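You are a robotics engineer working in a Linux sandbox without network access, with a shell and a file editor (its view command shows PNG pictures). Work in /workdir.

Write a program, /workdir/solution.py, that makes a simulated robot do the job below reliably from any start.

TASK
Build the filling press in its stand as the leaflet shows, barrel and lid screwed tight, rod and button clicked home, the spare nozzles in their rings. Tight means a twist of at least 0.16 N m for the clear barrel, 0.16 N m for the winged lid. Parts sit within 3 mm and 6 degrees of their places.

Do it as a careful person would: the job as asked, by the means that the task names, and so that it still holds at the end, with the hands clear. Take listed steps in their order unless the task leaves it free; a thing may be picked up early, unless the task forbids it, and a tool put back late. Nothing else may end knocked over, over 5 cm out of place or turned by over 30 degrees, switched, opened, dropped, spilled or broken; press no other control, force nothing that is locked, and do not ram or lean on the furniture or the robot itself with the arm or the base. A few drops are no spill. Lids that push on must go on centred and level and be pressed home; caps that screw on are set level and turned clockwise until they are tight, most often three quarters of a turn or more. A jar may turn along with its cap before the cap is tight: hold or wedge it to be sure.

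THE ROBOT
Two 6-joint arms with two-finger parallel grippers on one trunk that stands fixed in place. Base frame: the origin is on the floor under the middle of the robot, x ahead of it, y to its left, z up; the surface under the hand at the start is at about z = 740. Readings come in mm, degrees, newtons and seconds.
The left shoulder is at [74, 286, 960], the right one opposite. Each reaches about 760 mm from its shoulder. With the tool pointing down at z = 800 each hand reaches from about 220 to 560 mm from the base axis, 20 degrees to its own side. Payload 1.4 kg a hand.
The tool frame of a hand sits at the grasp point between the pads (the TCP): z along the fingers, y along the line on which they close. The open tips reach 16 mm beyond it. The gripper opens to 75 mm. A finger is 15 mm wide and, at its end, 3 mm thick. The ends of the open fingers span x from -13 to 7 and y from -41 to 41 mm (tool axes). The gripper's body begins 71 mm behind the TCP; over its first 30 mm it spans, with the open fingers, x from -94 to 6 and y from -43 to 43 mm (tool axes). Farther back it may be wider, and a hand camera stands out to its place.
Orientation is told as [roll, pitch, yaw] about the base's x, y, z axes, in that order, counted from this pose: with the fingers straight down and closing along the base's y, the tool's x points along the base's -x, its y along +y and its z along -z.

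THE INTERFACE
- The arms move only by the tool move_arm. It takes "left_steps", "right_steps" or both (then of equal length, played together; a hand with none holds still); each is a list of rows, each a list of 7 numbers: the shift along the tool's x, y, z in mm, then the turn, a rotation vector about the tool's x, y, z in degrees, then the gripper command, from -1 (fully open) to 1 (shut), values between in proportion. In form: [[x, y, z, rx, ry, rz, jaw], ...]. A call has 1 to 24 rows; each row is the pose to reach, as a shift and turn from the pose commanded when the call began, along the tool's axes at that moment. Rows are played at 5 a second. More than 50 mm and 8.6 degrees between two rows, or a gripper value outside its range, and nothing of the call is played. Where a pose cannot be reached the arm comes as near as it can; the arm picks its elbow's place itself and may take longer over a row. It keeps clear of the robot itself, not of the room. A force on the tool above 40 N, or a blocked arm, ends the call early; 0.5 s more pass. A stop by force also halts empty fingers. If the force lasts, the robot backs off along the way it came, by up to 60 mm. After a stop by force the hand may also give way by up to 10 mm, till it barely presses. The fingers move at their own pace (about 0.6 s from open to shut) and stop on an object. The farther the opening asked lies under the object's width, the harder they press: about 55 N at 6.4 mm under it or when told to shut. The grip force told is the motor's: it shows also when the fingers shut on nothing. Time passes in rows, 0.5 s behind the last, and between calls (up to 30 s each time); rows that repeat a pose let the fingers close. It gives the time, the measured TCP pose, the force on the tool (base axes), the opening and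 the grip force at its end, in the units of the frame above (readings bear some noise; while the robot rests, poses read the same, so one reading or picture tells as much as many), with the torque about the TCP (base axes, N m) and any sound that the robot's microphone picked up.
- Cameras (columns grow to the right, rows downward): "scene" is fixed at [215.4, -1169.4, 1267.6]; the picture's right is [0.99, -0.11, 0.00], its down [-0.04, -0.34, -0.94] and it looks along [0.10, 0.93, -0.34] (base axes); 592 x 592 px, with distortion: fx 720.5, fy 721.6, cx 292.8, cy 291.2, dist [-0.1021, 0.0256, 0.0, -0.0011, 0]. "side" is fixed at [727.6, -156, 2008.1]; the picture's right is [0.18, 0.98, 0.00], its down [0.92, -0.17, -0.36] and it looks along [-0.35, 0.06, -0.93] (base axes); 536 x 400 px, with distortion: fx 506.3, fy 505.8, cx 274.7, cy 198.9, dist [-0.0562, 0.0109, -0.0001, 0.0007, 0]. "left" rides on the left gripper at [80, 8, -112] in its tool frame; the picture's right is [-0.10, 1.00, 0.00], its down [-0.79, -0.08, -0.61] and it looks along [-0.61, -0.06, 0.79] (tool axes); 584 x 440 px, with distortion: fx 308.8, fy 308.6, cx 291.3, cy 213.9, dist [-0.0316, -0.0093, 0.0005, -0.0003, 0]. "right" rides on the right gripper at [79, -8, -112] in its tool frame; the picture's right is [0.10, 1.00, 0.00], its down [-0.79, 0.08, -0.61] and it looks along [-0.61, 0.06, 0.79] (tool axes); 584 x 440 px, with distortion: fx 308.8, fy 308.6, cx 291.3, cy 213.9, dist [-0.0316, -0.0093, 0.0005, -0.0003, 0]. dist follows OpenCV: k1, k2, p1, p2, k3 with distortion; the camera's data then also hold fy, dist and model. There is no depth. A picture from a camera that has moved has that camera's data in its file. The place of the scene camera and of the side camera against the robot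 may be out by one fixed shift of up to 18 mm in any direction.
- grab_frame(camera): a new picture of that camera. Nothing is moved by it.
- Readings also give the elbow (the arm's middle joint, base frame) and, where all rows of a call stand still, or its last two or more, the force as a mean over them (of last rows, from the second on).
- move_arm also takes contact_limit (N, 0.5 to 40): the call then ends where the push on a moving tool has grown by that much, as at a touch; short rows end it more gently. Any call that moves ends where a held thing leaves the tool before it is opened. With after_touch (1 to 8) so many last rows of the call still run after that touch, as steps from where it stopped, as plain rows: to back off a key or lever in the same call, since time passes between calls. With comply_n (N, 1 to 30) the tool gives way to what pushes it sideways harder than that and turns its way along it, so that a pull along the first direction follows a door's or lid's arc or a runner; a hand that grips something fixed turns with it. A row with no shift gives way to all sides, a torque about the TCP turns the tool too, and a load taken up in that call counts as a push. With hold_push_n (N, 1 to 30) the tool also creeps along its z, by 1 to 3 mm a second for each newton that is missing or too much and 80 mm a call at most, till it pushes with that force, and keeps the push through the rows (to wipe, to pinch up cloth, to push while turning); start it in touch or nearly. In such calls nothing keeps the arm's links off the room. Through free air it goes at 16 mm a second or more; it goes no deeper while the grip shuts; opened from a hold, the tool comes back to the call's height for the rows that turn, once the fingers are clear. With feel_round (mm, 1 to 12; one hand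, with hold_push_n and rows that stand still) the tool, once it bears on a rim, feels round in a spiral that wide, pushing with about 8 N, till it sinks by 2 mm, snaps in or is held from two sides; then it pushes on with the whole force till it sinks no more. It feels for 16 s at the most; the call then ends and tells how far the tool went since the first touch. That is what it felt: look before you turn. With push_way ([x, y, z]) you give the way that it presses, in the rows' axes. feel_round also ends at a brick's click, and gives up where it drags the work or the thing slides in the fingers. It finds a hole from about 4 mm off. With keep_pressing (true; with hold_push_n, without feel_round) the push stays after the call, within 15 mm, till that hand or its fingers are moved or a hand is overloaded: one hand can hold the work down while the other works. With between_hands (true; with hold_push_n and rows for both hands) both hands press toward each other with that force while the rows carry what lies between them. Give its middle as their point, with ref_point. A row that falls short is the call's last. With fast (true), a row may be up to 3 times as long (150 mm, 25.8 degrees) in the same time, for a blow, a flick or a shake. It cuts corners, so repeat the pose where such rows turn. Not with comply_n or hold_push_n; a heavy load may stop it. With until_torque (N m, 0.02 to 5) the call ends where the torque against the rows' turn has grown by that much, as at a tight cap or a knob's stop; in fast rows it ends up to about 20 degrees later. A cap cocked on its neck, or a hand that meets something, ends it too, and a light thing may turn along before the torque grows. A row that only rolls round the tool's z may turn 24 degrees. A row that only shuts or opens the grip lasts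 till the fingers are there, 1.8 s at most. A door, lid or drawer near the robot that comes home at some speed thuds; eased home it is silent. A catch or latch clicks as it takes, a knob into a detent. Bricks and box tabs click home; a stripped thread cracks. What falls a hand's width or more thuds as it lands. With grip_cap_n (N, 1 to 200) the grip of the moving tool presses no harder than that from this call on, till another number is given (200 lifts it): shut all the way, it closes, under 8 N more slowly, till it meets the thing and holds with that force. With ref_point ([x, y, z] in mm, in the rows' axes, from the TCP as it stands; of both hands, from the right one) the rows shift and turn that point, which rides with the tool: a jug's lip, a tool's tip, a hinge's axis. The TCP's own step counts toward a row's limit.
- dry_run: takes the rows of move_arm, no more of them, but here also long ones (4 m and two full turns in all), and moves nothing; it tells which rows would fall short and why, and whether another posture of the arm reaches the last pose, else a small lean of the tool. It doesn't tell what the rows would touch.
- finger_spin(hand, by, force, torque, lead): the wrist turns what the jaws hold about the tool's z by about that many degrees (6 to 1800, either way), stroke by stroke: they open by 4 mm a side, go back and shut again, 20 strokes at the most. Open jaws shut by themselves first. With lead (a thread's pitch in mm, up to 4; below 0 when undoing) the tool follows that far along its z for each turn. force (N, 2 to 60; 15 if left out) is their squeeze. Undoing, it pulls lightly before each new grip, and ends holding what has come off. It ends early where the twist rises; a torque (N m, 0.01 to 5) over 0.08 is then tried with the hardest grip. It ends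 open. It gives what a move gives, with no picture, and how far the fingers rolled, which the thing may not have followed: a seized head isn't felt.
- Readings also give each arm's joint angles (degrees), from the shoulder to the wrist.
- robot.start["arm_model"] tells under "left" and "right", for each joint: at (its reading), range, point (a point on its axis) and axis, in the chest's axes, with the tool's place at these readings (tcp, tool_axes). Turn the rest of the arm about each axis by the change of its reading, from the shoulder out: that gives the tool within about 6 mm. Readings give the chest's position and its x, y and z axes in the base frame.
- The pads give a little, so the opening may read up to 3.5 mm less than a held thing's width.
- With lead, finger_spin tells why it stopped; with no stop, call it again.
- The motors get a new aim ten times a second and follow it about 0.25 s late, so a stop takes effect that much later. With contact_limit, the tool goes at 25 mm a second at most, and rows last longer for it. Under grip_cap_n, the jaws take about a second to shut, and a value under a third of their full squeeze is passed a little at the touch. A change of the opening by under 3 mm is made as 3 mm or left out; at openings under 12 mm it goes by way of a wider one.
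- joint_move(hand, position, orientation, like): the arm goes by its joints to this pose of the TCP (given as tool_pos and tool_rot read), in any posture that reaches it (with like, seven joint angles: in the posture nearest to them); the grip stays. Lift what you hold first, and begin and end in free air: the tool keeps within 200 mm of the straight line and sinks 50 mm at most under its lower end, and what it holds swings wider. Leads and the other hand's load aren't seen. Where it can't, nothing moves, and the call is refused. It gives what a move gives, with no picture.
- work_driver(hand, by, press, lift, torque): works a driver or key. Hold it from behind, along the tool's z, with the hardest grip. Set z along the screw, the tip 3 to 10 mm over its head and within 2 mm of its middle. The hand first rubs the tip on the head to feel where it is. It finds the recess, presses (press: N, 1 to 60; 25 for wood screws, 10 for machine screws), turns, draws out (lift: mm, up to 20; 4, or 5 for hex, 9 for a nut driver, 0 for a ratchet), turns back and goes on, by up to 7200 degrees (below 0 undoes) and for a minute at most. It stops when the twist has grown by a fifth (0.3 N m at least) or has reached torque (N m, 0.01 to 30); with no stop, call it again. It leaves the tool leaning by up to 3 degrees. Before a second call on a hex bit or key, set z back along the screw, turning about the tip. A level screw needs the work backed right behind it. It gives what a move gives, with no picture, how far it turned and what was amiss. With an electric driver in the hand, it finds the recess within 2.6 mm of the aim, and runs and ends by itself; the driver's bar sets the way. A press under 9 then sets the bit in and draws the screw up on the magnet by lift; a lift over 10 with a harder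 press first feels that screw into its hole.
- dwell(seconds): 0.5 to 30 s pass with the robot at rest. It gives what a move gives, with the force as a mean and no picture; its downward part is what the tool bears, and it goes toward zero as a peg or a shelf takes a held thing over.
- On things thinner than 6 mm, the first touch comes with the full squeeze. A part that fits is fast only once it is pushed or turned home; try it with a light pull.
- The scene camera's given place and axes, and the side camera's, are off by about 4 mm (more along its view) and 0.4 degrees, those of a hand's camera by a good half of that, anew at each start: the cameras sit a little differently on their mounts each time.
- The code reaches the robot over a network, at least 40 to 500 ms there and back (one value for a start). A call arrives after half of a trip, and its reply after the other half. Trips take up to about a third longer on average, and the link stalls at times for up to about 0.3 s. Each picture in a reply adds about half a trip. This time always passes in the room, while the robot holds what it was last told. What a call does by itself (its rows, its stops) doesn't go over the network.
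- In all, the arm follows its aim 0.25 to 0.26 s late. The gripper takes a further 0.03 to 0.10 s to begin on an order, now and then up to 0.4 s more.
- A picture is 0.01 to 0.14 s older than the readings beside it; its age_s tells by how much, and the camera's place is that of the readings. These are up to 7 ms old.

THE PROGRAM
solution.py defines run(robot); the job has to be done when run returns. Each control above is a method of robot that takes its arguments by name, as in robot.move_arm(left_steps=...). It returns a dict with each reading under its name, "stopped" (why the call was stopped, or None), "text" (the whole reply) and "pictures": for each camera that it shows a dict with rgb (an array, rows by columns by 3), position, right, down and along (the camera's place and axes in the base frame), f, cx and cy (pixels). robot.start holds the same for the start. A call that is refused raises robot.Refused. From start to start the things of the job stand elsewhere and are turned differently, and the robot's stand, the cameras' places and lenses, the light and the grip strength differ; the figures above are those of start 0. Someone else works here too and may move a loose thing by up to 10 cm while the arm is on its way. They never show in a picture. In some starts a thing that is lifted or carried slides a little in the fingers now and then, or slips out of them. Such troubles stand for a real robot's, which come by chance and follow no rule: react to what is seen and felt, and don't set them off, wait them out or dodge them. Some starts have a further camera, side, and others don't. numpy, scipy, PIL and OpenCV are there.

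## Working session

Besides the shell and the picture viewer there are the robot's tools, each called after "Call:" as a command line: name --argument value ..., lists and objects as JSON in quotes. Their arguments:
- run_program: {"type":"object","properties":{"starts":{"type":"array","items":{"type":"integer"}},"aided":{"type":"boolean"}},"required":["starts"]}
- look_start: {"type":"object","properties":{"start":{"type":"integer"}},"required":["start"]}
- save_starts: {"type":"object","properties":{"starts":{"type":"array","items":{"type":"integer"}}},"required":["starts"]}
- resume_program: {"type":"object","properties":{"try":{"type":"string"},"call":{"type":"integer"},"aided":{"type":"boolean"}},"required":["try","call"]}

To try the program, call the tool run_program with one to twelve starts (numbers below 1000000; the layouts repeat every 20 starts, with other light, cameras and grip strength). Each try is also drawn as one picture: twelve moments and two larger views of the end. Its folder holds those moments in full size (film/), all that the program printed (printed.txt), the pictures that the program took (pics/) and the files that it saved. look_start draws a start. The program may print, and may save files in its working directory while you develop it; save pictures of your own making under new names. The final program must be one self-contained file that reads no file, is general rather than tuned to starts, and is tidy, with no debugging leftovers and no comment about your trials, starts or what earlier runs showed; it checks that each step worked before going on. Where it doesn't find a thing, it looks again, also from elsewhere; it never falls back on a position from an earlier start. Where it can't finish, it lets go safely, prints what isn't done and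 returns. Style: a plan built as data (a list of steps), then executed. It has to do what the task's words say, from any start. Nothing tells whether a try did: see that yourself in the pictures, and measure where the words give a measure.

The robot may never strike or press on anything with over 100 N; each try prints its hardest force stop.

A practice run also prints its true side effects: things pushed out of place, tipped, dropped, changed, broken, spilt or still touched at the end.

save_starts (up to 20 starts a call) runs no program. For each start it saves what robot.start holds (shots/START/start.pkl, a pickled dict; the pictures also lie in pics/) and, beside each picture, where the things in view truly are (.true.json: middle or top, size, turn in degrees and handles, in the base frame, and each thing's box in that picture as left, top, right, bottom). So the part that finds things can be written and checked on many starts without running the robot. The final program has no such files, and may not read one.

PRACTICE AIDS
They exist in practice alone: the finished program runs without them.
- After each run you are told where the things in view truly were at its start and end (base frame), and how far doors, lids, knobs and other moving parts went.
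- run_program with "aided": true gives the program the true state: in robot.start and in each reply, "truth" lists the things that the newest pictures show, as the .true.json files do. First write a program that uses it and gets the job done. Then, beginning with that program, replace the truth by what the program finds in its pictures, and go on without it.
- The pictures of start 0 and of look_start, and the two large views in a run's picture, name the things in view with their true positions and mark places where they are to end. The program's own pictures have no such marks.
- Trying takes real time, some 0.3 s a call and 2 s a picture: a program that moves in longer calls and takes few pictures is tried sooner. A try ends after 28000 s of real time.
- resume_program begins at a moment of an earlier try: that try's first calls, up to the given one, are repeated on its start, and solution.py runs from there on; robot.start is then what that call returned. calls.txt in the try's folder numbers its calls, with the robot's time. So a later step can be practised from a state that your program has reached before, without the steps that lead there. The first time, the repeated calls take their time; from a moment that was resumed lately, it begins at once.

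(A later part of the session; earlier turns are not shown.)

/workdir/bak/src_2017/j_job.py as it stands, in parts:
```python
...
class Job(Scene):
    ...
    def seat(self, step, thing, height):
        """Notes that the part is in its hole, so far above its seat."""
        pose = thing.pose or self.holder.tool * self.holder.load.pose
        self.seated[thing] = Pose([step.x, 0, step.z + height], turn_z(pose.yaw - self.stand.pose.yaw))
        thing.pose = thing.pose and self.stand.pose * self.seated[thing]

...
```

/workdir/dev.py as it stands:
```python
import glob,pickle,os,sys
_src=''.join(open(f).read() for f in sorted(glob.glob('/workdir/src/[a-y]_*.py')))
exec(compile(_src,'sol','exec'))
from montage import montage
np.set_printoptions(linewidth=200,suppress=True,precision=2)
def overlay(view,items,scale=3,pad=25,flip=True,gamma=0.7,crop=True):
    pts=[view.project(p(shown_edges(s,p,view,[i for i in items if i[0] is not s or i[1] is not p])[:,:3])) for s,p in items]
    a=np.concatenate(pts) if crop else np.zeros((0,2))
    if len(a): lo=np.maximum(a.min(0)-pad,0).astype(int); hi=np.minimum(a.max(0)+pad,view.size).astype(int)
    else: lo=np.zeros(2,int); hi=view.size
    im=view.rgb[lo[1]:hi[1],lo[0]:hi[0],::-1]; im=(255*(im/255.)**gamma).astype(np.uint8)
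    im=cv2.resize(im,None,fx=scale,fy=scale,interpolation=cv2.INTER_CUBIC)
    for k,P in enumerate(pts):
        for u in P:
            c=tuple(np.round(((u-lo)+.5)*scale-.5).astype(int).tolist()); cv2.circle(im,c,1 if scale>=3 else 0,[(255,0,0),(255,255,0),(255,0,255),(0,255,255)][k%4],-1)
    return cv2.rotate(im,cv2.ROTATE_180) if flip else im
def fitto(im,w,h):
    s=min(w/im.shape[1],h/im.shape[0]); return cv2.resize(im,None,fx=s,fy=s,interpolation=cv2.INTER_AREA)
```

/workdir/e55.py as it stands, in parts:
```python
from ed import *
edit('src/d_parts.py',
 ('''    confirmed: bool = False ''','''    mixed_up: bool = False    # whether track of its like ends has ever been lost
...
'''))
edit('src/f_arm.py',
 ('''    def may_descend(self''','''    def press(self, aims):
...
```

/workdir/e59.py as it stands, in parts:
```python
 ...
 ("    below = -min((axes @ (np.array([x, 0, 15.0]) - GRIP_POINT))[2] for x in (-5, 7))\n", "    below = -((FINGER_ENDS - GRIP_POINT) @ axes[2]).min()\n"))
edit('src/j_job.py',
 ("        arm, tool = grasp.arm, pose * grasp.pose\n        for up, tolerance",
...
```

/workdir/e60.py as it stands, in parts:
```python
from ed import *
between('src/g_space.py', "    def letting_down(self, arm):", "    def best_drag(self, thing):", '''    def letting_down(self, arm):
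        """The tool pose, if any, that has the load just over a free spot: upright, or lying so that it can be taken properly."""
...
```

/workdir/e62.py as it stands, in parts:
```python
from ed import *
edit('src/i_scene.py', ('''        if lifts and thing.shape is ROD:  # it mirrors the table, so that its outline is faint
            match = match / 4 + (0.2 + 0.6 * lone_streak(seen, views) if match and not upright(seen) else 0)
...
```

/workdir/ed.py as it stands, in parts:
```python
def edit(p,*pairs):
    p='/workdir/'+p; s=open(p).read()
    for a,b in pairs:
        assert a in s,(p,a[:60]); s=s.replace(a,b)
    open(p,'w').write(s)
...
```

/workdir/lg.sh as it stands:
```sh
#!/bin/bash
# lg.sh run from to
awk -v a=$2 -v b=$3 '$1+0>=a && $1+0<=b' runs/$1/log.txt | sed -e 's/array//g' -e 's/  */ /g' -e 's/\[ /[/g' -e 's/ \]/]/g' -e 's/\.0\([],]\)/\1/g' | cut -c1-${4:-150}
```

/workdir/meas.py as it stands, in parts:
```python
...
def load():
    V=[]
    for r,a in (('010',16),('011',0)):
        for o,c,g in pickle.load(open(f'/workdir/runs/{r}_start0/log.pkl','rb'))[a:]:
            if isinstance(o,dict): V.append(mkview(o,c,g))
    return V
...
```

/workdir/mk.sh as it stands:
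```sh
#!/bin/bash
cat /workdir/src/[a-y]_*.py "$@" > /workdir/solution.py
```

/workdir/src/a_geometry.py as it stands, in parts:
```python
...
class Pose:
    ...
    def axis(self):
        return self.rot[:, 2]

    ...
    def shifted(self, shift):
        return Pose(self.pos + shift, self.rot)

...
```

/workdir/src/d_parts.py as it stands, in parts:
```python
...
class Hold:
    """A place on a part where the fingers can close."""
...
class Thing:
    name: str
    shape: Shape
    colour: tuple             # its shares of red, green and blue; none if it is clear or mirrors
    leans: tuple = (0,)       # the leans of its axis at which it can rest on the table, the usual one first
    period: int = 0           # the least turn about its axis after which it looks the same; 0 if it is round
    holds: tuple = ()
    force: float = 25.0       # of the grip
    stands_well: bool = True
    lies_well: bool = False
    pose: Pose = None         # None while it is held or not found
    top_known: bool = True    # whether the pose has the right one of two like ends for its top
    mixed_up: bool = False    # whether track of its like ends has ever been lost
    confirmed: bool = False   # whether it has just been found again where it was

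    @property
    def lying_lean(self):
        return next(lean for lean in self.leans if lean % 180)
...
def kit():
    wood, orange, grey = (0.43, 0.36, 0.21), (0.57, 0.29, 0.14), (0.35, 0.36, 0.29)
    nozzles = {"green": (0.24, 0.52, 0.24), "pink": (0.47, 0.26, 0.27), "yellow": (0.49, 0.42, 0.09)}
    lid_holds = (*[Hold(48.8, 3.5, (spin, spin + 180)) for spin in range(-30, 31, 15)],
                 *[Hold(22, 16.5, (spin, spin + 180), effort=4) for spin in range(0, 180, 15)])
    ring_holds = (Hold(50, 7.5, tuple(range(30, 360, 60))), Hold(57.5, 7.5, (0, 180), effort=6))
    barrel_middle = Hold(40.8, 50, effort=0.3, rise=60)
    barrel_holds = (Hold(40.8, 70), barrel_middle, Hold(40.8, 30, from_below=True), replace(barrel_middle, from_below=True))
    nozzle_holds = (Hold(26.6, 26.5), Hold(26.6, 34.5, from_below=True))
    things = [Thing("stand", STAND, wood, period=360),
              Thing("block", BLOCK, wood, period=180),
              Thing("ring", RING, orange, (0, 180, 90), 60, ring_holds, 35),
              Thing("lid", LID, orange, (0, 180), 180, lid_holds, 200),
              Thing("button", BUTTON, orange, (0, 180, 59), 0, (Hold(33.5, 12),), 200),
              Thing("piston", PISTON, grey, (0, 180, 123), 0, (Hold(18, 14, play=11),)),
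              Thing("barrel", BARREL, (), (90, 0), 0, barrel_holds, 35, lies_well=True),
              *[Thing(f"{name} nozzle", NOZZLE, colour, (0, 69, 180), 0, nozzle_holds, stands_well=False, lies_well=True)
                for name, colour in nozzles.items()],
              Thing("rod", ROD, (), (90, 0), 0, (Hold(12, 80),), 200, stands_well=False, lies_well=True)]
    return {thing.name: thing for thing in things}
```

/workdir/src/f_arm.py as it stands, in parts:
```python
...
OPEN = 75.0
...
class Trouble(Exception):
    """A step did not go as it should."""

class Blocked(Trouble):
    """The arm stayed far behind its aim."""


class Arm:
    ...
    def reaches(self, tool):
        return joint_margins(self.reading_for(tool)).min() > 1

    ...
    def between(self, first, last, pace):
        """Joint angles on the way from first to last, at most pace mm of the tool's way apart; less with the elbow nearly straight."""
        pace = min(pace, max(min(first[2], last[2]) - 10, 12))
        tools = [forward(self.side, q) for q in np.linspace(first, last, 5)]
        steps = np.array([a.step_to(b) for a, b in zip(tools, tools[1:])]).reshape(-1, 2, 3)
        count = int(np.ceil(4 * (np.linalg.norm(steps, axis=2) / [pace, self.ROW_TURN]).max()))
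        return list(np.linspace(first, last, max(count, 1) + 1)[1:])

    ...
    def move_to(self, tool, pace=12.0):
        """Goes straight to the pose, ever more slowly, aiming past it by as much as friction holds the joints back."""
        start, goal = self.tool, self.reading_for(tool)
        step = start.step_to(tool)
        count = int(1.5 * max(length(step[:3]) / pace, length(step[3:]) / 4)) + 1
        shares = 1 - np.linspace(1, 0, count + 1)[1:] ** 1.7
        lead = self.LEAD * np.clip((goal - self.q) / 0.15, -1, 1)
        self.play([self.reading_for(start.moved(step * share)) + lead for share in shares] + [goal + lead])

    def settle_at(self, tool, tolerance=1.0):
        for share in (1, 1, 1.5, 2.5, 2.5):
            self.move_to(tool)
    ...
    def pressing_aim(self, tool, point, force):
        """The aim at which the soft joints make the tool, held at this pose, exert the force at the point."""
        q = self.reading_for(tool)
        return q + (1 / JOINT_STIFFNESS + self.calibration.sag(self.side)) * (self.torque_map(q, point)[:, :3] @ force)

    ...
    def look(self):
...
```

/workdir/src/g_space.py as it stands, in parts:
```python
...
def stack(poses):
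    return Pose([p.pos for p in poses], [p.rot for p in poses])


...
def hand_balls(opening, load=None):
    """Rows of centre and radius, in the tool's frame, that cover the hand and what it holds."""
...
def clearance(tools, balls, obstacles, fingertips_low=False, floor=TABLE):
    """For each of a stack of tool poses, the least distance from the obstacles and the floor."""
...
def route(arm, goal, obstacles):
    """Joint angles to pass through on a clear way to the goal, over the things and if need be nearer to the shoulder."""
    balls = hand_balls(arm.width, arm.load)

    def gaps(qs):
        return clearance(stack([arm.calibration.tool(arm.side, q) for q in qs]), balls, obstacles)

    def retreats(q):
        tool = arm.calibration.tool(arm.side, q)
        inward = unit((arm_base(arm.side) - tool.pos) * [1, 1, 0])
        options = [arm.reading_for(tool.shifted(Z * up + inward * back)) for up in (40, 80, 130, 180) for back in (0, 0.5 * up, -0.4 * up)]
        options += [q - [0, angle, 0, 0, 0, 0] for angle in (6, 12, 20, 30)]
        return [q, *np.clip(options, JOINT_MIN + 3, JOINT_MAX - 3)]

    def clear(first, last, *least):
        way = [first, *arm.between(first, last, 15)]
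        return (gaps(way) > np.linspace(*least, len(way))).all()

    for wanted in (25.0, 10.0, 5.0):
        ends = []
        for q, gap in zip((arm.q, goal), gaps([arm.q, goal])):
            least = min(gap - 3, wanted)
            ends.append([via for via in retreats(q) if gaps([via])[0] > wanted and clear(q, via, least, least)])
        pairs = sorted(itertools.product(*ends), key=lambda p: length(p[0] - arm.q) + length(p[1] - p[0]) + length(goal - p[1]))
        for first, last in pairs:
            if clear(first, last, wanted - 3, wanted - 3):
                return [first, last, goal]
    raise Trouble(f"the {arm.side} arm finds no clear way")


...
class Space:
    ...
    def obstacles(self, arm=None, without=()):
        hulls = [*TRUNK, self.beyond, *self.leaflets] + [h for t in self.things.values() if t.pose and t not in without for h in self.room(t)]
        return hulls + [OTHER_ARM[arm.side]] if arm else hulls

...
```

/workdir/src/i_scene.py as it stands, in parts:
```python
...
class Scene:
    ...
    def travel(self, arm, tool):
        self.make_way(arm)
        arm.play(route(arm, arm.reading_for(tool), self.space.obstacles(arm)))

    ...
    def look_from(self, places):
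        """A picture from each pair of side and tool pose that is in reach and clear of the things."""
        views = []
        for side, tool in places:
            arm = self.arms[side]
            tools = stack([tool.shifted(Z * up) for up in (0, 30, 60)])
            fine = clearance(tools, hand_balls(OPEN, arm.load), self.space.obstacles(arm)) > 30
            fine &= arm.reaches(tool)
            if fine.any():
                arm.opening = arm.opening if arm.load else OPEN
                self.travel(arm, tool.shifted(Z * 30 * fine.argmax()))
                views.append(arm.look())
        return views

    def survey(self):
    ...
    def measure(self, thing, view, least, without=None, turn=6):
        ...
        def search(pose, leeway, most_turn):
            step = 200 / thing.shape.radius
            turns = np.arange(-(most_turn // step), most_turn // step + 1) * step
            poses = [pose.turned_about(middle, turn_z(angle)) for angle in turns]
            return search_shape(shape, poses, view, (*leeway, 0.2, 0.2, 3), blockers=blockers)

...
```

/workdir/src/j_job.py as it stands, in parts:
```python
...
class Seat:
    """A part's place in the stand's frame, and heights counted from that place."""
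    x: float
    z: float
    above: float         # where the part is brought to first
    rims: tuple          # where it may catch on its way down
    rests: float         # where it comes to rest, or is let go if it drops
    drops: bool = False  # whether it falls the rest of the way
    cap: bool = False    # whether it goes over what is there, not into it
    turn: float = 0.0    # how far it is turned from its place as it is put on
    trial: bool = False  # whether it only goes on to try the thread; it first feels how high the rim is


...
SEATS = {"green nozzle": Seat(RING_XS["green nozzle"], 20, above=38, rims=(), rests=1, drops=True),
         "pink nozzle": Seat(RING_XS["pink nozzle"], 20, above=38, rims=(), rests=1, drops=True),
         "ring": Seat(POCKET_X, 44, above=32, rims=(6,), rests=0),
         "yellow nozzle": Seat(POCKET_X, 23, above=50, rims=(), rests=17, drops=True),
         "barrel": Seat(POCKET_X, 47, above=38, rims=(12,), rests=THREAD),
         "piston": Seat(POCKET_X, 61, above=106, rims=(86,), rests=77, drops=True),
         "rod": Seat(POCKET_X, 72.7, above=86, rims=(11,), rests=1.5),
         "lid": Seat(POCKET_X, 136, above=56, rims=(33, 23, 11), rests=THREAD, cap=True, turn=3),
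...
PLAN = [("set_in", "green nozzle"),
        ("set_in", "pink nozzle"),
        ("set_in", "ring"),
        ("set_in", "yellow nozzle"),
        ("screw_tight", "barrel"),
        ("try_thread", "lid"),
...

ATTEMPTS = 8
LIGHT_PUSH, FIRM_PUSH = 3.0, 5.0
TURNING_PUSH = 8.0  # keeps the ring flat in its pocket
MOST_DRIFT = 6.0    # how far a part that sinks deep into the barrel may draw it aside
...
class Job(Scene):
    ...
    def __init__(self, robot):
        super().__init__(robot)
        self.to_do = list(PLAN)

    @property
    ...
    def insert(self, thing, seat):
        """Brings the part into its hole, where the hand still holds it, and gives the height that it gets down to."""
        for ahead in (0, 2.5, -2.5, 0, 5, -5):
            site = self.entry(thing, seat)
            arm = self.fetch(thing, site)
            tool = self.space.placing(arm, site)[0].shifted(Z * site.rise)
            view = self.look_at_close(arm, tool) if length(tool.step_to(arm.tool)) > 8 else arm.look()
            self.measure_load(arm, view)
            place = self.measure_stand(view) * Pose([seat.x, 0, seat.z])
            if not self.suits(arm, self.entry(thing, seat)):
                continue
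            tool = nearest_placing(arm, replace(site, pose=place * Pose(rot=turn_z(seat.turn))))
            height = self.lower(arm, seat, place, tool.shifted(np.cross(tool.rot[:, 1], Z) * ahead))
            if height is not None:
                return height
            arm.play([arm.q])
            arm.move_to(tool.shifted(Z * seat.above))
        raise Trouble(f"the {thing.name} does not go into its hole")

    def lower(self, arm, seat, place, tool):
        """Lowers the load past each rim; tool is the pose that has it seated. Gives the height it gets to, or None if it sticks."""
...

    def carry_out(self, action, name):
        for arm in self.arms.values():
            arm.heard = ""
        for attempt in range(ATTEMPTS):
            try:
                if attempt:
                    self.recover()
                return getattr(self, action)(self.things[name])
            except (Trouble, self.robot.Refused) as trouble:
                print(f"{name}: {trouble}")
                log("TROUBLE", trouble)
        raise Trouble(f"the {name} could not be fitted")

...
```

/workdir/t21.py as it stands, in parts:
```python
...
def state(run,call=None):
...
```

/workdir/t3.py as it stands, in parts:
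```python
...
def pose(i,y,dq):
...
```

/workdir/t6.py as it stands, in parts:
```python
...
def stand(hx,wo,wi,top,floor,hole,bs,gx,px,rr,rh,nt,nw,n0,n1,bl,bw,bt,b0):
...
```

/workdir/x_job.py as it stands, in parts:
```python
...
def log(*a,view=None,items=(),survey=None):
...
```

```bash
cd /workdir && ./lg.sh 062_start56 635 735 200 | head -30; grep -B8 -A6 "out of reach" runs/062_start49/log.txt | sed -e 's/array//g' -e 's/  */ /g' | cut -c1-200 | head -30; sed -n 118,194p src/a_geometry.py
```

```text
635 locate rod 6
635 find rod [0.53 0.38 0.37] None ([415, -41, 746], [738, 754], -134, 90) None
698 >> right hand out of reach, approached as far as the arm can: row 10 (row 10: joint 4 at its end (1 is at the shoulder); short by 9.0 mm and 4.0 degrees)
698 TROUBLE the right arm did not get there: out of reach
703 take rod right tilt 22 80 False [378.7 -3.28 878.26] to goal
707 measure rod 0.07 196 [-1.81 0.31 -0.19 0. 0. -3.64] 0.07
727 locate rod 6
727 find rod [0.54 0.38 0.37] None ([415, -41, 746], [738, 754], -134, 90) None
436 grip [ 0.18 0.35 -1.28] [ 0.01 1.74 -0.27] 40.0
445 in hand 0.81 344 [ 1.89 0.7 -2.16 -0.05 -0.72 0.03]
447 put down [-2.92 0.78 1.27 0.03 0.38 0.14]
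449 truth ([382.0, 232.0, 822.0], [771.0, 872.0], -38.0, 179)
449 ===== screw_tight barrel
449 take barrel left tilt 45 30 True [371.86 225.79 840. ] ('relay', ([443.91, -75.37, 760.55]), np.False_)
453 measure barrel 0.71 372 [ 0.42 0.19 4.51 -0.68 0.06 -16.44] 0.66
458 grip [ 0.49 0.46 -0.74] [2.08 0.82 0.54] 40.0
459 >> left hand out of reach, approached as far as the arm can: row 5 (row 5: joint 4 at its end (1 is at the shoulder); short by 5.0 mm and 0.0 degrees)
459 TROUBLE the left arm did not get there: out of reach
467 in hand 0.78 372 [ 0.44 0.82 0.25 0.13 -0.08 0.52]
469 put down [-1.15 0.47 -0.17 0.35 0.67 -0.24]
471 take barrel left tilt 60 30 True [409.89 302.49 760.55] ('relay', ([443.91, -75.37, 760.55]), np.False_)
475 measure barrel 0.76 372 [-9.34 6.34 1.25 -0.26 0.07 1.13] 0.42
475 take barrel left tilt 60 30 True [400.55 308.84 760.55] ('relay', ([443.91, -75.37, 760.55]), np.False_)
479 measure barrel 0.76 372 [-0.02 0.21 0.94 -0.12 0.03 -0.14] 0.76

SIDES = {"left": 1, "right": -1}
TOOL_DOWN = np.diag([-1.0, 1.0, -1.0])
JOINT_MIN = np.array([-148, -88, 22, -88, 2, -118.0])
JOINT_MAX = np.array([173, 118, 175, 88, 178, 118.0])
JOINT_STIFFNESS = np.array([80, 80, 80, 10.5, 10.5, 10.5]) * np.pi / 180  # N m per degree
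SHOULDER_OUT, UPPER_ARM, FOREARM, FOREARM_OFFSET, WRIST = 20.0, 264.0, 245.0, 60.0, 74.0
TCP_FROM_WRIST = np.array([44.2, 0, 166.3])
LINK_MASSES = np.array([1.2, 1.0, 0.45, 0.9])


def arm_base(side):
    return np.array([60.0, 300.0 * SIDES[side], 960.0])


def read_pose(reply, side):
    turn = Rotation.from_euler("xyz", reply[f"{side}_tool_rot"], degrees=True).as_matrix()
    return Pose(reply[f"{side}_tool_pos"], turn @ TOOL_DOWN)


def tool_axes(heading, tilt):
    """Fingers closing level, tilted from straight down toward the heading, the camera behind them."""
    return turn_z(heading) @ turn_y(-tilt) @ TOOL_DOWN


def arm_chain(side, q):
    """The tool's pose, and a point and the direction of each joint's axis."""
    s = SIDES[side]
    rot = turn_z(-s * q[0])
    points, axes = [arm_base(side), arm_base(side) + rot[:, 0] * SHOULDER_OUT], [-s * Z]
    for angle, link in zip(q[1:4], ([0, 0, UPPER_ARM], [-FOREARM_OFFSET, 0, FOREARM], [0, 0, WRIST])):
        rot = rot @ turn_y(angle)
        axes.append(rot[:, 1])
        points.append(points[-1] + rot @ link)
    axes.append(-s * rot[:, 0])
    rot = rot @ turn_x(-s * (q[4] - 90)) @ turn_z(-s * q[5])
    axes.append(-s * rot[:, 2])
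    points.append(points[-1])
    return Pose(points[-1] + rot @ TCP_FROM_WRIST, rot), np.array(points), np.array(axes)


def forward(side, q):
    return arm_chain(side, q)[0]


def inverse(side, tool):
    """The joint angles for a tool pose, or for a stack of them; beyond reach the elbow comes out straight."""
    s = SIDES[side]
    wx, wy, wz = np.moveaxis(tool.pos - tool.rot @ TCP_FROM_WRIST - arm_base(side), -1, 0)
    swing = np.arctan2(wy, wx)
    (xx, xy, xz), (yx, yy, yz), (_, _, zz) = np.moveaxis(tool.rot, (-2, -1), (0, 1))
    cos, sin = np.cos(swing), np.sin(swing)
    pitch = np.arctan2(cos * xz + sin * yz, zz) % (2 * np.pi)
    out = np.hypot(wx, wy) - SHOULDER_OUT - WRIST * np.sin(pitch)
    up = wz - WRIST * np.cos(pitch)
    fore = np.hypot(FOREARM, FOREARM_OFFSET)
    bend = np.arccos(np.clip((out ** 2 + up ** 2 - UPPER_ARM ** 2 - fore ** 2) / (2 * UPPER_ARM * fore), -1, 1))
    shoulder = np.arctan2(out, up) - np.arctan2(fore * np.sin(bend), UPPER_ARM + fore * np.cos(bend))
    elbow = bend + np.arctan2(FOREARM_OFFSET, FOREARM)
    sideways = np.arcsin(np.clip(sin * xz - cos * yz, -1, 1))
    roll = np.arctan2(cos * yx - sin * xx, cos * yy - sin * xy)
    return np.degrees(np.stack([-s * swing, shoulder, elbow, pitch - shoulder - elbow, np.pi / 2 - s * sideways, -s * roll], -1))


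def weight_torques(side, q):
    """What the arm's own weight loads each joint with."""
    tool, points, axes = arm_chain(side, q)
    centres = np.r_[(points[1:4] + points[2:5]) / 2, [points[4] + tool.axis * 50]]
    carried = np.arange(6)[:, None] <= [1, 2, 3, 5]
    arms = ((centres - points[:, None]) * (LINK_MASSES * carried)[..., None]).sum(1)
    return (np.cross(arms, -9.81e-3 * Z) * axes).sum(1)


def joint_margins(q):
    return np.minimum(q - JOINT_MIN, JOINT_MAX - q)
```

```bash
cd /workdir && grep -B6 -A8 "missed the piston" runs/062_start50/log.txt | sed -e 's/array//g' -e 's/  */ /g' | cut -c1-170; python3 - <<'EOF'
import pickle,glob,os
for f in sorted(glob.glob('/workdir/runs/062_start50/st*.pkl'),key=lambda f:int(os.path.basename(f)[2:-4])):
    c=int(os.path.basename(f)[2:-4]); S=pickle.load(open(f,'rb'))
    if S['to_do'] and S['to_do'][0][1]=='piston': print(c,S['truth']['piston']['centre'],S['truth']['piston']['tilt'],end='; ')
EOF
```

```text
695 ===== try_thread lid
695 truth ([411.0, -83.0, 751.0], [740.0, 763.0], -65.0, 0)
695 ===== set_in piston
695 take piston right tilt 45 14 False [ 633.74 -163.97 740. ] to goal
700 measure piston 0.92 269 [ 0.11 2.12 -0.71 0.06 0.01 0. ] 0.92
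706 grip [-0.31 -0.19 -0.87] [ 0.9 -1.67 0.23] 0.0
706 TROUBLE the fingers missed the piston
731 locate piston 6
731 find piston [0.83 0.54 0.47] (([ 537.29, -133.8 , 751.35]), 0) ([546.0, -143.0, 751.0], [740.0, 763.0], -61.0, 0) lift 1
731 take piston right tilt 15 14 False [ 537.29 -133.81 740. ] ('relay', ([425. , -0.01, 740. ]), np.True_)
735 measure piston 0.81 260 [ 0.41 0.02 1.02 0.03 -0.01 -0. ] 0.81
741 grip [-0.07 0.27 0.62] [-0.77 0.16 0.13] 16.4
744 in hand 0.84 205 [-0.19 0.31 0.71 -0.16 0.38 0.18]
748 in hand 0.83 205 [-0.17 0.26 0.51 0.09 0.23 -0.1 ]
750 put down [-1.45 -0.62 0.99 -0.19 0.23 -0.14]
695 [642.0, -173.0, 751.0] 0; 700 [642.0, -173.0, 751.0] 0; 706 [642.0, -173.0, 751.0] 0; 731 [546.0, -143.0, 751.0] 0; 735 [546.0, -143.0, 751.0] 0; 741 [546.0, -143.0, 751.0] 0; 744 [546.0, -142.0, 800.0] 0; 748 [435.0, -8.0, 783.0] 1; 750 [435.0, -8.0, 783.0] 1; 752 [435.0, -8.0, 783.0] 1; 757 [434.0, -8.0, 751.0] 0; 764 [434.0, -8.0, 751.0] 0; 767 [433.0, -9.0, 800.0] 0; 771 [526.0, 77.0, 919.0] 1; 776 [526.0, 77.0, 919.0] 1; 777 [526.0, 77.0, 919.0] 1; 780 [526.0, 77.0, 919.0] 1; 
```

```bash
cd /workdir && cat > e63.py <<'EOF'
from ed import *
edit('src/d_parts.py',
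 ("    stands_well: bool = True\n", "    weight: float = 0.0       # where it is enough to pull the arm down\n    stands_well: bool = True\n"),
 ('(Hold(12, 80),), 200, stands_well=False', '(Hold(12, 80),), 200, weight=0.85, stands_well=False'))
edit('src/f_arm.py',
 ('''class Blocked(Trouble):''', '''class NoWay(Trouble):
    """Every way to a pose is too near to something."""


class Blocked(Trouble):'''),
 ('''aiming past it by as much as friction holds the joints back."""''', '''aiming past it by as much as friction and the load hold the joints back."""'''),
 ('''        lead = self.LEAD * np.clip((goal - self.q) / 0.15, -1, 1)
''', '''        lead = self.LEAD * np.clip((goal - self.q) / 0.15, -1, 1)
        if self.load:
            thing = self.load.thing
            lead += self.pressing_aim(tool, (tool * self.load.pose)(thing.shape.centre), Z * thing.weight) - goal
'''))
edit('src/g_space.py', ('raise Trouble(f"the {arm.side} arm finds no clear way")', 'raise NoWay(f"the {arm.side} arm finds no clear way")'))
between('src/i_scene.py', "            tools = stack([tool.shifted(Z * up) for up in (0, 30, 60)])", "        return views\n", '''            tools = [tool.shifted(Z * up) for up in (0, 30, 60)]
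            gaps = clearance(stack(tools), hand_balls(OPEN, arm.load), self.space.obstacles(arm))
            tool = next((tool for tool, gap in zip(tools, gaps) if gap > 30 and arm.reaches(tool)), None)
            if tool:
                arm.opening = arm.opening if arm.load else OPEN
                with contextlib.suppress(NoWay):
                    self.travel(arm, tool)
                    views.append(arm.look())
''')
edit('src/i_scene.py',
 ('''            step = 200 / thing.shape.radius
''', '''            step = 200 / thing.shape.radius if thing.period or abs(pose.axis[2]) < 0.9 else 360
'''))
edit('src/j_job.py',
 ("    trial: bool = False ", "    ahead: float = 0.0   # how much farther from the hand's camera the hole lies than it seems to\n    trial: bool = False "),
 ("above=86, rims=(11,), rests=1.5)", "above=86, rims=(11,), rests=1.5, ahead=3)"),
 ("ATTEMPTS = 8\n", "ATTEMPTS = 8\nOFFSETS = (0, 2.5, -2.5, 0, 5, -5)  # how far ahead of its hole a part is lowered, try after try\n"),
 ("        self.to_do = list(PLAN)\n", "        self.to_do, self.offsets = list(PLAN), None\n"),
 ("        for ahead in (0, 2.5, -2.5, 0, 5, -5):\n", "        for _ in OFFSETS:\n"),
 ("            height = self.lower(arm, seat, place, tool.shifted(np.cross(tool.rot[:, 1], Z) * ahead))\n",
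  "            ahead = np.cross(tool.rot[:, 1], Z) * (seat.ahead + next(self.offsets))\n            height = self.lower(arm, seat, place, tool.shifted(ahead))\n"),
 ("    def carry_out(self, action, name):\n", "    def carry_out(self, action, name):\n        self.offsets = itertools.cycle(OFFSETS)\n"))
EOF
python3 e63.py; cat > t75.py <<'EOF'
from t21 import *
j=state('062_start54',553); arm=j.holder; tool=arm.tool; t=arm.load.thing
q=arm.pressing_aim(tool,(tool*arm.load.pose)(t.shape.centre),Z*t.weight); print((j.calibration.tool(arm.side,q)*arm.load.pose).pos-(tool*arm.load.pose).pos)
EOF
python3 t75.py; grep -n "class Pose" -A32 src/a_geometry.py | grep -n "__bool__\|__len__"; ./mk.sh x_job.py x_drop3.py
```

```text
[5.88 3.23 8.4 ]
```

```bash
cd /workdir && cat > t75.py <<'EOF'
from t21 import *
import re
for name in ('rod','barrel','button','piston','ring'):
  P=[];O=[]
  for d in sorted(glob.glob('runs/05[2-8]_start*')+glob.glob('runs/06[0-2]_start*')):
    if not os.path.exists(d+'/log.txt') or os.path.exists(d+'/origin'): continue
    on=False
    for l in open(d+'/log.txt'):
        if '=====' in l: on=name in l
        if on and 'over at' in l:
            on=False; c=int(l.split()[0])
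            try: j=state(d[5:],c)
            except Exception: continue
            arm=j.holder; tool=arm.tool; t=arm.load.thing
            q=arm.pressing_aim(tool,(tool*arm.load.pose)(t.shape.centre),-Z); P.append((j.calibration.tool(arm.side,q)*arm.load.pose).pos-(tool*arm.load.pose).pos)
            O.append(j.stand.pose.rot@(np.array([float(x) for x in re.findall(r'-?\d+\.\d*',l)[:3]])-Z*(5+SEATS[name].rims[0])))
  P,O=np.array(P),np.array(O); w=(P*O).sum()/(P*P).sum(); print(name,len(P),'weight %.2f'%w,'rms before %.2f after %.2f'%(np.sqrt((O**2).sum(1).mean()),np.sqrt(((O-w*P)**2).sum(1).mean())),((P*O).sum(1)/(P*P).sum(1)).round(2) if name=='rod' else '')
EOF
python3 t75.py
```

```text
rod 24 weight 0.40 rms before 4.25 after 1.64 [ 0.39  0.15  0.25  0.17  0.26  0.35  0.62  0.4   0.36  0.46  0.62  0.54  0.26  0.52  0.26  0.16  0.4   0.04 -0.11  0.39  0.39  0.36  0.42  0.59]
barrel 44 weight 0.15 rms before 2.02 after 1.73 
button 23 weight 0.15 rms before 1.58 after 1.14 
piston 29 weight 0.02 rms before 1.18 after 1.17 
ring 32 weight 0.06 rms before 1.29 after 1.23 
```

```bash
cd /workdir && sed -i 's/weight=0.85/weight=0.42/' src/d_parts.py && sed -i 's/weight: float = 0.0       # where it is enough to pull the arm down/weight: float = 0.0       # as far as it pulls the soft arm down/' src/d_parts.py && ./mk.sh x_job.py x_drop3.py
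```

```text
(no output)
```

Call:
run_program --starts '[54,58,59,65,68,73,76]' --aided true

```text
start 54: the program ran to its end; ended at 1529 s after 835 calls; force stops 0; side effects: none; picture: runs/064_start54/film.png
truly, at the start (base frame, mm): press stand middle [529.0, -6.0, 765.0], turned 89.0 degrees; nozzle ring middle [531.0, 152.0, 747.0], turned -128.0 degrees; pink nozzle middle [312.0, 2.0, 759.0], turned 171.0 degrees; yellow nozzle middle [483.0, 302.0, 759.0], turned 21.0 degrees; green nozzle middle [482.0, 244.0, 759.0], turned 88.0 degrees; piston middle [423.0, 25.0, 751.0], turned 27.0 degrees; clear barrel middle [254.0, -114.0, 760.0], turned -162.0 degrees; plunger rod middle [317.0, 120.0, 798.0], turned -92.0 degrees; winged lid middle [566.0, -193.0, 751.0], turned 27.0 degrees; thumb button middle [440.0, -103.0, 752.0], turned -85.0 degrees; drying block middle [319.0, 186.0, 756.0], turned -92.0 degrees
truly, at the end (base frame, mm): press stand middle [529.0, -6.0, 765.0], turned 89.0 degrees; nozzle ring middle [528.0, -46.0, 791.0], turned -154.0 degrees; pink nozzle middle [530.0, 54.0, 779.0], turned 170.0 degrees; yellow nozzle middle [529.0, -46.0, 782.0], turned -76.0 degrees; green nozzle middle [529.0, 13.0, 779.0], turned 44.0 degrees; piston middle [529.0, -46.0, 812.0], turned 1.0 degrees; clear barrel middle [528.0, -46.0, 837.0], turned -156.0 degrees; plunger rod middle [529.0, -46.0, 867.0], turned -127.0 degrees; winged lid middle [528.0, -46.0, 888.0], turned 90.0 degrees; thumb button middle [529.0, -46.0, 924.0], turned -87.0 degrees; crank handle middle [297.0, 510.0, 756.0], turned -90.0 degrees; green felt pen middle [397.0, 464.0, 758.0], turned -90.0 degrees; rubber chuck middle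 [297.0, 575.0, 750.0], turned -90.0 degrees; pen rest middle [397.0, 459.0, 749.0], turned -90.0 degrees; small wheel middle [377.0, 575.0, 754.0], turned -90.0 degrees; thumb nut middle [472.0, 470.0, 747.0], turned -90.0 degrees
rod: the right arm did not get there: INJECTED rod from 116
rod: the rod does not click
The filling press is built.
calls 835 real 1012 cpu 132 MB 459

start 58: the program ran to its end; ended at 1456 s after 908 calls; force stops 0; side effects: none; picture: runs/064_start58/film.png
truly, at the start (base frame, mm): press stand middle [550.0, -68.0, 765.0], turned -93.0 degrees; nozzle ring middle [558.0, 182.0, 747.0], turned 162.0 degrees; pink nozzle middle [270.0, -7.0, 759.0], turned 97.0 degrees; yellow nozzle middle [507.0, 100.0, 759.0], turned -175.0 degrees; green nozzle middle [389.0, 220.0, 759.0], turned -54.0 degrees; piston middle [428.0, -77.0, 751.0], turned 142.0 degrees; clear barrel middle [436.0, -178.0, 760.0], turned 130.0 degrees; plunger rod middle [321.0, 99.0, 798.0], turned -90.0 degrees; winged lid middle [389.0, 22.0, 751.0], turned -3.0 degrees; thumb button middle [444.0, 330.0, 752.0], turned 174.0 degrees; drying block middle [321.0, 165.0, 756.0], turned -90.0 degrees; green felt pen middle [397.0, 464.0, 758.0], turned -90.0 degrees; pen rest middle [397.0, 459.0, 749.0], turned -90.0 degrees; thumb nut middle [472.0, 470.0, 747.0], turned -90.0 degrees; crank handle middle [297.0, 510.0, 756.0], turned -90.0 degrees; purple pen holder middle [540.0, 465.0, 782.0], turned -90.0 degrees
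truly, at the end (base frame, mm): press stand middle [549.0, -68.0, 765.0], turned -94.0 degrees; nozzle ring middle [552.0, -28.0, 791.0], turned 84.0 degrees; pink nozzle middle [545.0, -129.0, 779.0], turned 84.0 degrees; yellow nozzle middle [552.0, -29.0, 782.0], turned -170.0 degrees; green nozzle middle [548.0, -86.0, 779.0], turned -132.0 degrees; piston middle [552.0, -28.0, 812.0], turned 131.0 degrees; clear barrel middle [552.0, -28.0, 837.0], turned 38.0 degrees; plunger rod middle [552.0, -28.0, 867.0], turned -46.0 degrees; winged lid middle [552.0, -28.0, 888.0], turned 88.0 degrees; thumb button middle [552.0, -28.0, 924.0], turned 127.0 degrees; crank handle middle [297.0, 510.0, 756.0], turned -90.0 degrees; green felt pen middle [397.0, 464.0, 758.0], turned -90.0 degrees; rubber chuck middle [297.0, 575.0, 750.0], turned -90.0 degrees; pen rest middle [397.0, 459.0, 749.0], turned -90.0 degrees; small wheel middle [377.0, 575.0, 754.0], turned -90.0 degrees; thumb nut middle [472.0, 470.0, 747.0], turned -90.0 degrees
rod: the rod is not in the fingers as it should be
rod: the left arm did not get there: INJECTED rod from 119
rod: the rod does not click
The filling press is built.
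calls 908 real 1031 cpu 142 MB 454

start 59: the program ran to its end; ended at 1351 s after 803 calls; force stops 0; side effects: none; picture: runs/064_start59/film.png
truly, at the start (base frame, mm): press stand middle [457.0, -29.0, 765.0], turned -95.0 degrees; nozzle ring middle [314.0, -94.0, 747.0], turned 59.0 degrees; pink nozzle middle [402.0, 99.0, 759.0], turned 136.0 degrees; yellow nozzle middle [430.0, 172.0, 759.0], turned -152.0 degrees; green nozzle middle [381.0, 244.0, 759.0], turned -154.0 degrees; piston middle [366.0, 32.0, 751.0], turned 170.0 degrees; clear barrel middle [415.0, -218.0, 760.0], turned 143.0 degrees; plunger rod middle [272.0, 49.0, 798.0], turned -90.0 degrees; winged lid middle [273.0, -243.0, 751.0], turned -19.0 degrees; thumb button middle [326.0, 255.0, 752.0], turned 93.0 degrees; drying block middle [272.0, 115.0, 756.0], turned -90.0 degrees; green felt pen middle [347.0, 414.0, 758.0], turned -90.0 degrees; pen rest middle [347.0, 409.0, 749.0], turned -90.0 degrees; thumb nut middle [422.0, 420.0, 747.0], turned -90.0 degrees; purple pen holder middle [490.0, 415.0, 782.0], turned -90.0 degrees; crank handle middle [247.0, 460.0, 756.0], turned -90.0 degrees
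truly, at the end (base frame, mm): press stand middle [457.0, -29.0, 765.0], turned -96.0 degrees; nozzle ring middle [461.0, 10.0, 791.0], turned 27.0 degrees; pink nozzle middle [451.0, -90.0, 779.0], turned 159.0 degrees; yellow nozzle middle [461.0, 10.0, 782.0], turned -158.0 degrees; green nozzle middle [455.0, -48.0, 779.0], turned 170.0 degrees; piston middle [462.0, 10.0, 812.0], turned 166.0 degrees; clear barrel middle [461.0, 10.0, 837.0], turned -84.0 degrees; plunger rod middle [182.0, -139.0, 746.0], turned 35.0 degrees; winged lid middle [396.0, -244.0, 751.0], turned 38.0 degrees; thumb button middle [326.0, 255.0, 752.0], turned 93.0 degrees; crank handle middle [247.0, 460.0, 756.0], turned -90.0 degrees; green felt pen middle [347.0, 414.0, 758.0], turned -90.0 degrees; rubber chuck middle [247.0, 525.0, 750.0], turned -90.0 degrees; pen rest middle [347.0, 409.0, 749.0], turned -90.0 degrees; small wheel middle [327.0, 525.0, 754.0], turned -90.0 degrees; thumb nut middle [422.0, 420.0, 747.0], turned -90.0 degrees
rod: the right arm did not get there: INJECTED rod from 131
rod: the rod lies where no hand can get at it
rod: the rod lies where no hand can get at it
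rod: the rod lies where no hand can get at it
rod: the rod lies where no hand can get at it
CRASH SystemExit('same trouble again')
calls 803 real 911 cpu 137 MB 462

start 65: the program ran to its end; ended at 1697 s after 1036 calls; force stops 0; side effects: none; picture: runs/064_start65/film.png
truly, at the start (base frame, mm): press stand middle [577.0, -15.0, 765.0], turned -90.0 degrees; nozzle ring middle [472.0, 74.0, 747.0], turned 149.0 degrees; pink nozzle middle [608.0, 182.0, 759.0], turned 43.0 degrees; yellow nozzle middle [517.0, 266.0, 759.0], turned 42.0 degrees; green nozzle middle [313.0, 134.0, 759.0], turned 20.0 degrees; piston middle [502.0, -185.0, 751.0], turned 2.0 degrees; clear barrel middle [363.0, 4.0, 760.0], turned -10.0 degrees; plunger rod middle [393.0, 89.0, 798.0], turned -82.0 degrees; winged lid middle [385.0, -105.0, 751.0], turned -174.0 degrees; thumb button middle [673.0, -97.0, 752.0], turned -4.0 degrees; drying block middle [383.0, 154.0, 756.0], turned -82.0 degrees; green felt pen middle [447.0, 414.0, 758.0], turned -90.0 degrees; pen rest middle [447.0, 409.0, 749.0], turned -90.0 degrees; crank handle middle [347.0, 460.0, 756.0], turned -90.0 degrees; thumb nut middle [522.0, 420.0, 747.0], turned -90.0 degrees; purple pen holder middle [590.0, 415.0, 782.0], turned -90.0 degrees
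truly, at the end (base frame, mm): press stand middle [576.0, -15.0, 765.0], turned -91.0 degrees; nozzle ring middle [578.0, 25.0, 791.0], turned 149.0 degrees; pink nozzle middle [574.0, -76.0, 779.0], turned -31.0 degrees; yellow nozzle middle [577.0, 25.0, 782.0], turned -52.0 degrees; green nozzle middle [575.0, -34.0, 779.0], turned -28.0 degrees; piston middle [578.0, 25.0, 812.0], turned 6.0 degrees; clear barrel middle [578.0, 25.0, 837.0], turned -152.0 degrees; plunger rod middle [474.0, -207.0, 746.0], turned 20.0 degrees; winged lid middle [462.0, -80.0, 751.0], turned -170.0 degrees; thumb button middle [673.0, -97.0, 752.0], turned -4.0 degrees; crank handle middle [347.0, 460.0, 756.0], turned -90.0 degrees; rubber chuck middle [347.0, 525.0, 750.0], turned -90.0 degrees; green felt pen middle [447.0, 414.0, 758.0], turned -90.0 degrees; small wheel middle [427.0, 525.0, 754.0], turned -90.0 degrees; pen rest middle [447.0, 409.0, 749.0], turned -90.0 degrees; drive wheel middle [402.0, 620.0, 753.0], turned -90.0 degrees
rod: the left arm did not get there: INJECTED rod from 104
rod: the left arm did not get there: stopped in row 6 (left hand): the held thing left the tool; the commanded pose is now the measured one
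rod: the fingers did not get round the rod
rod: the rod does not click
rod: the rod does not click
rod: the rod does not click
rod: the rod does not click
CRASH SystemExit('same trouble again')
calls 1036 real 1084 cpu 161 MB 473

start 68: the program ran to its end; ended at 930 s after 603 calls; force stops 0; side effects: none; picture: runs/064_start68/film.png
truly, at the start (base frame, mm): press stand middle [367.0, -160.0, 765.0], turned -75.0 degrees; nozzle ring middle [639.0, 85.0, 747.0], turned 171.0 degrees; pink nozzle middle [368.0, 298.0, 759.0], turned -5.0 degrees; yellow nozzle middle [448.0, 177.0, 750.0], turned 14.0 degrees; green nozzle middle [421.0, 236.0, 759.0], turned 173.0 degrees; piston middle [363.0, 77.0, 751.0], turned 99.0 degrees; clear barrel middle [607.0, -92.0, 760.0], turned -165.0 degrees; plunger rod middle [430.0, 4.0, 798.0], turned -95.0 degrees; winged lid middle [560.0, -185.0, 751.0], turned -41.0 degrees; thumb button middle [552.0, 292.0, 752.0], turned -96.0 degrees; drying block middle [436.0, 70.0, 756.0], turned -95.0 degrees; green felt pen middle [447.0, 464.0, 758.0], turned -90.0 degrees; pen rest middle [447.0, 459.0, 749.0], turned -90.0 degrees; crank handle middle [347.0, 510.0, 756.0], turned -90.0 degrees
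truly, at the end (base frame, mm): press stand middle [366.0, -161.0, 765.0], turned -77.0 degrees; nozzle ring middle [357.0, -122.0, 791.0], turned 161.0 degrees; pink nozzle middle [381.0, -220.0, 779.0], turned -145.0 degrees; yellow nozzle middle [356.0, -122.0, 782.0], turned -124.0 degrees; green nozzle middle [370.0, -179.0, 779.0], turned 127.0 degrees; piston middle [356.0, -122.0, 812.0], turned 42.0 degrees; clear barrel middle [357.0, -122.0, 837.0], turned 66.0 degrees; plunger rod middle [356.0, -122.0, 867.0], turned -96.0 degrees; winged lid middle [357.0, -122.0, 888.0], turned 102.0 degrees; thumb button middle [356.0, -122.0, 924.0], turned -155.0 degrees; crank handle middle [347.0, 510.0, 756.0], turned -90.0 degrees; rubber chuck middle [347.0, 575.0, 750.0], turned -90.0 degrees; green felt pen middle [447.0, 464.0, 758.0], turned -90.0 degrees; pen rest middle [447.0, 459.0, 749.0], turned -90.0 degrees; small wheel middle [427.0, 575.0, 754.0], turned -90.0 degrees; thumb nut middle [522.0, 470.0, 747.0], turned -90.0 degrees
barrel: the fingers did not get round the barrel
The filling press is built.
calls 603 real 743 cpu 107 MB 454

start 73: the program ran to its end; ended at 1101 s after 643 calls; force stops 0; side effects: none; picture: runs/064_start73/film.png
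truly, at the start (base frame, mm): press stand middle [565.0, 23.0, 765.0], turned 105.0 degrees; nozzle ring middle [367.0, -98.0, 747.0], turned 172.0 degrees; pink nozzle middle [283.0, -96.0, 759.0], turned 15.0 degrees; yellow nozzle middle [276.0, 132.0, 759.0], turned -13.0 degrees; green nozzle middle [332.0, 6.0, 759.0], turned -166.0 degrees; piston middle [275.0, -198.0, 751.0], turned 64.0 degrees; clear barrel middle [544.0, -146.0, 760.0], turned -93.0 degrees; plunger rod middle [335.0, 64.0, 798.0], turned -98.0 degrees; winged lid middle [574.0, -262.0, 751.0], turned 24.0 degrees; thumb button middle [444.0, -72.0, 752.0], turned -141.0 degrees; drying block middle [344.0, 129.0, 756.0], turned -98.0 degrees; green felt pen middle [397.0, 364.0, 758.0], turned -90.0 degrees; pen rest middle [397.0, 359.0, 749.0], turned -90.0 degrees; crank handle middle [297.0, 410.0, 756.0], turned -90.0 degrees; thumb nut middle [472.0, 370.0, 747.0], turned -90.0 degrees; purple pen holder middle [540.0, 365.0, 782.0], turned -90.0 degrees
truly, at the end (base frame, mm): press stand middle [565.0, 23.0, 765.0], turned 104.0 degrees; nozzle ring middle [575.0, -15.0, 791.0], turned 167.0 degrees; pink nozzle middle [550.0, 82.0, 779.0], turned 31.0 degrees; yellow nozzle middle [574.0, -16.0, 782.0], turned -60.0 degrees; green nozzle middle [561.0, 42.0, 779.0], turned 164.0 degrees; piston middle [574.0, -15.0, 812.0], turned 118.0 degrees; clear barrel middle [575.0, -15.0, 837.0], turned -151.0 degrees; plunger rod middle [432.0, -61.0, 746.0], turned -116.0 degrees; winged lid middle [498.0, -200.0, 751.0], turned 37.0 degrees; thumb button middle [440.0, -81.0, 752.0], turned -139.0 degrees; crank handle middle [297.0, 410.0, 756.0], turned -90.0 degrees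; rubber chuck middle [297.0, 475.0, 750.0], turned -90.0 degrees; small wheel middle [377.0, 475.0, 754.0], turned -90.0 degrees; green felt pen middle [397.0, 364.0, 758.0], turned -90.0 degrees; drive wheel middle [352.0, 570.0, 753.0], turned -90.0 degrees; pen rest middle [397.0, 359.0, 749.0], turned -90.0 degrees
rod: the right arm did not get there: INJECTED rod from 132
rod: the rod is nowhere to be seen
rod: the rod is nowhere to be seen
CRASH SystemExit('same trouble again')
calls 643 real 763 cpu 130 MB 455

start 76: the program ran to its end; ended at 1549 s after 954 calls; force stops 0; side effects: none; picture: runs/064_start76/film.png
truly, at the start (base frame, mm): press stand middle [473.0, -180.0, 765.0], turned -80.0 degrees; nozzle ring middle [512.0, 10.0, 747.0], turned 123.0 degrees; pink nozzle middle [288.0, -17.0, 759.0], turned -89.0 degrees; yellow nozzle middle [411.0, 208.0, 759.0], turned -24.0 degrees; green nozzle middle [363.0, 320.0, 759.0], turned -22.0 degrees; piston middle [254.0, -98.0, 751.0], turned -153.0 degrees; clear barrel middle [337.0, -127.0, 760.0], turned -121.0 degrees; plunger rod middle [293.0, 59.0, 798.0], turned -96.0 degrees; winged lid middle [201.0, -200.0, 751.0], turned 138.0 degrees; thumb button middle [437.0, 92.0, 752.0], turned 104.0 degrees; crank handle middle [247.0, 460.0, 756.0], turned -90.0 degrees; green felt pen middle [347.0, 414.0, 758.0], turned -90.0 degrees; pen rest middle [347.0, 409.0, 749.0], turned -90.0 degrees; rubber chuck middle [247.0, 525.0, 750.0], turned -90.0 degrees; small wheel middle [327.0, 525.0, 754.0], turned -90.0 degrees; thumb nut middle [422.0, 420.0, 747.0], turned -90.0 degrees
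truly, at the end (base frame, mm): press stand middle [473.0, -180.0, 765.0], turned -80.0 degrees; nozzle ring middle [466.0, -141.0, 791.0], turned 158.0 degrees; pink nozzle middle [483.0, -241.0, 779.0], turned -80.0 degrees; yellow nozzle middle [466.0, -142.0, 782.0], turned -71.0 degrees; green nozzle middle [476.0, -199.0, 779.0], turned -148.0 degrees; piston middle [466.0, -141.0, 812.0], turned 122.0 degrees; clear barrel middle [466.0, -141.0, 837.0], turned -75.0 degrees; plunger rod middle [466.0, -141.0, 867.0], turned -106.0 degrees; winged lid middle [466.0, -141.0, 888.0], turned -80.0 degrees; thumb button middle [466.0, -141.0, 924.0], turned 87.0 degrees; crank handle middle [247.0, 460.0, 756.0], turned -90.0 degrees; green felt pen middle [347.0, 414.0, 758.0], turned -90.0 degrees; rubber chuck middle [247.0, 525.0, 750.0], turned -90.0 degrees; pen rest middle [347.0, 409.0, 749.0], turned -90.0 degrees; small wheel middle [327.0, 525.0, 754.0], turned -90.0 degrees; thumb nut middle [422.0, 420.0, 747.0], turned -90.0 degrees
rod: the right arm did not get there: INJECTED rod from 113
The filling press is built.
calls 954 real 1085 cpu 153 MB 470
```

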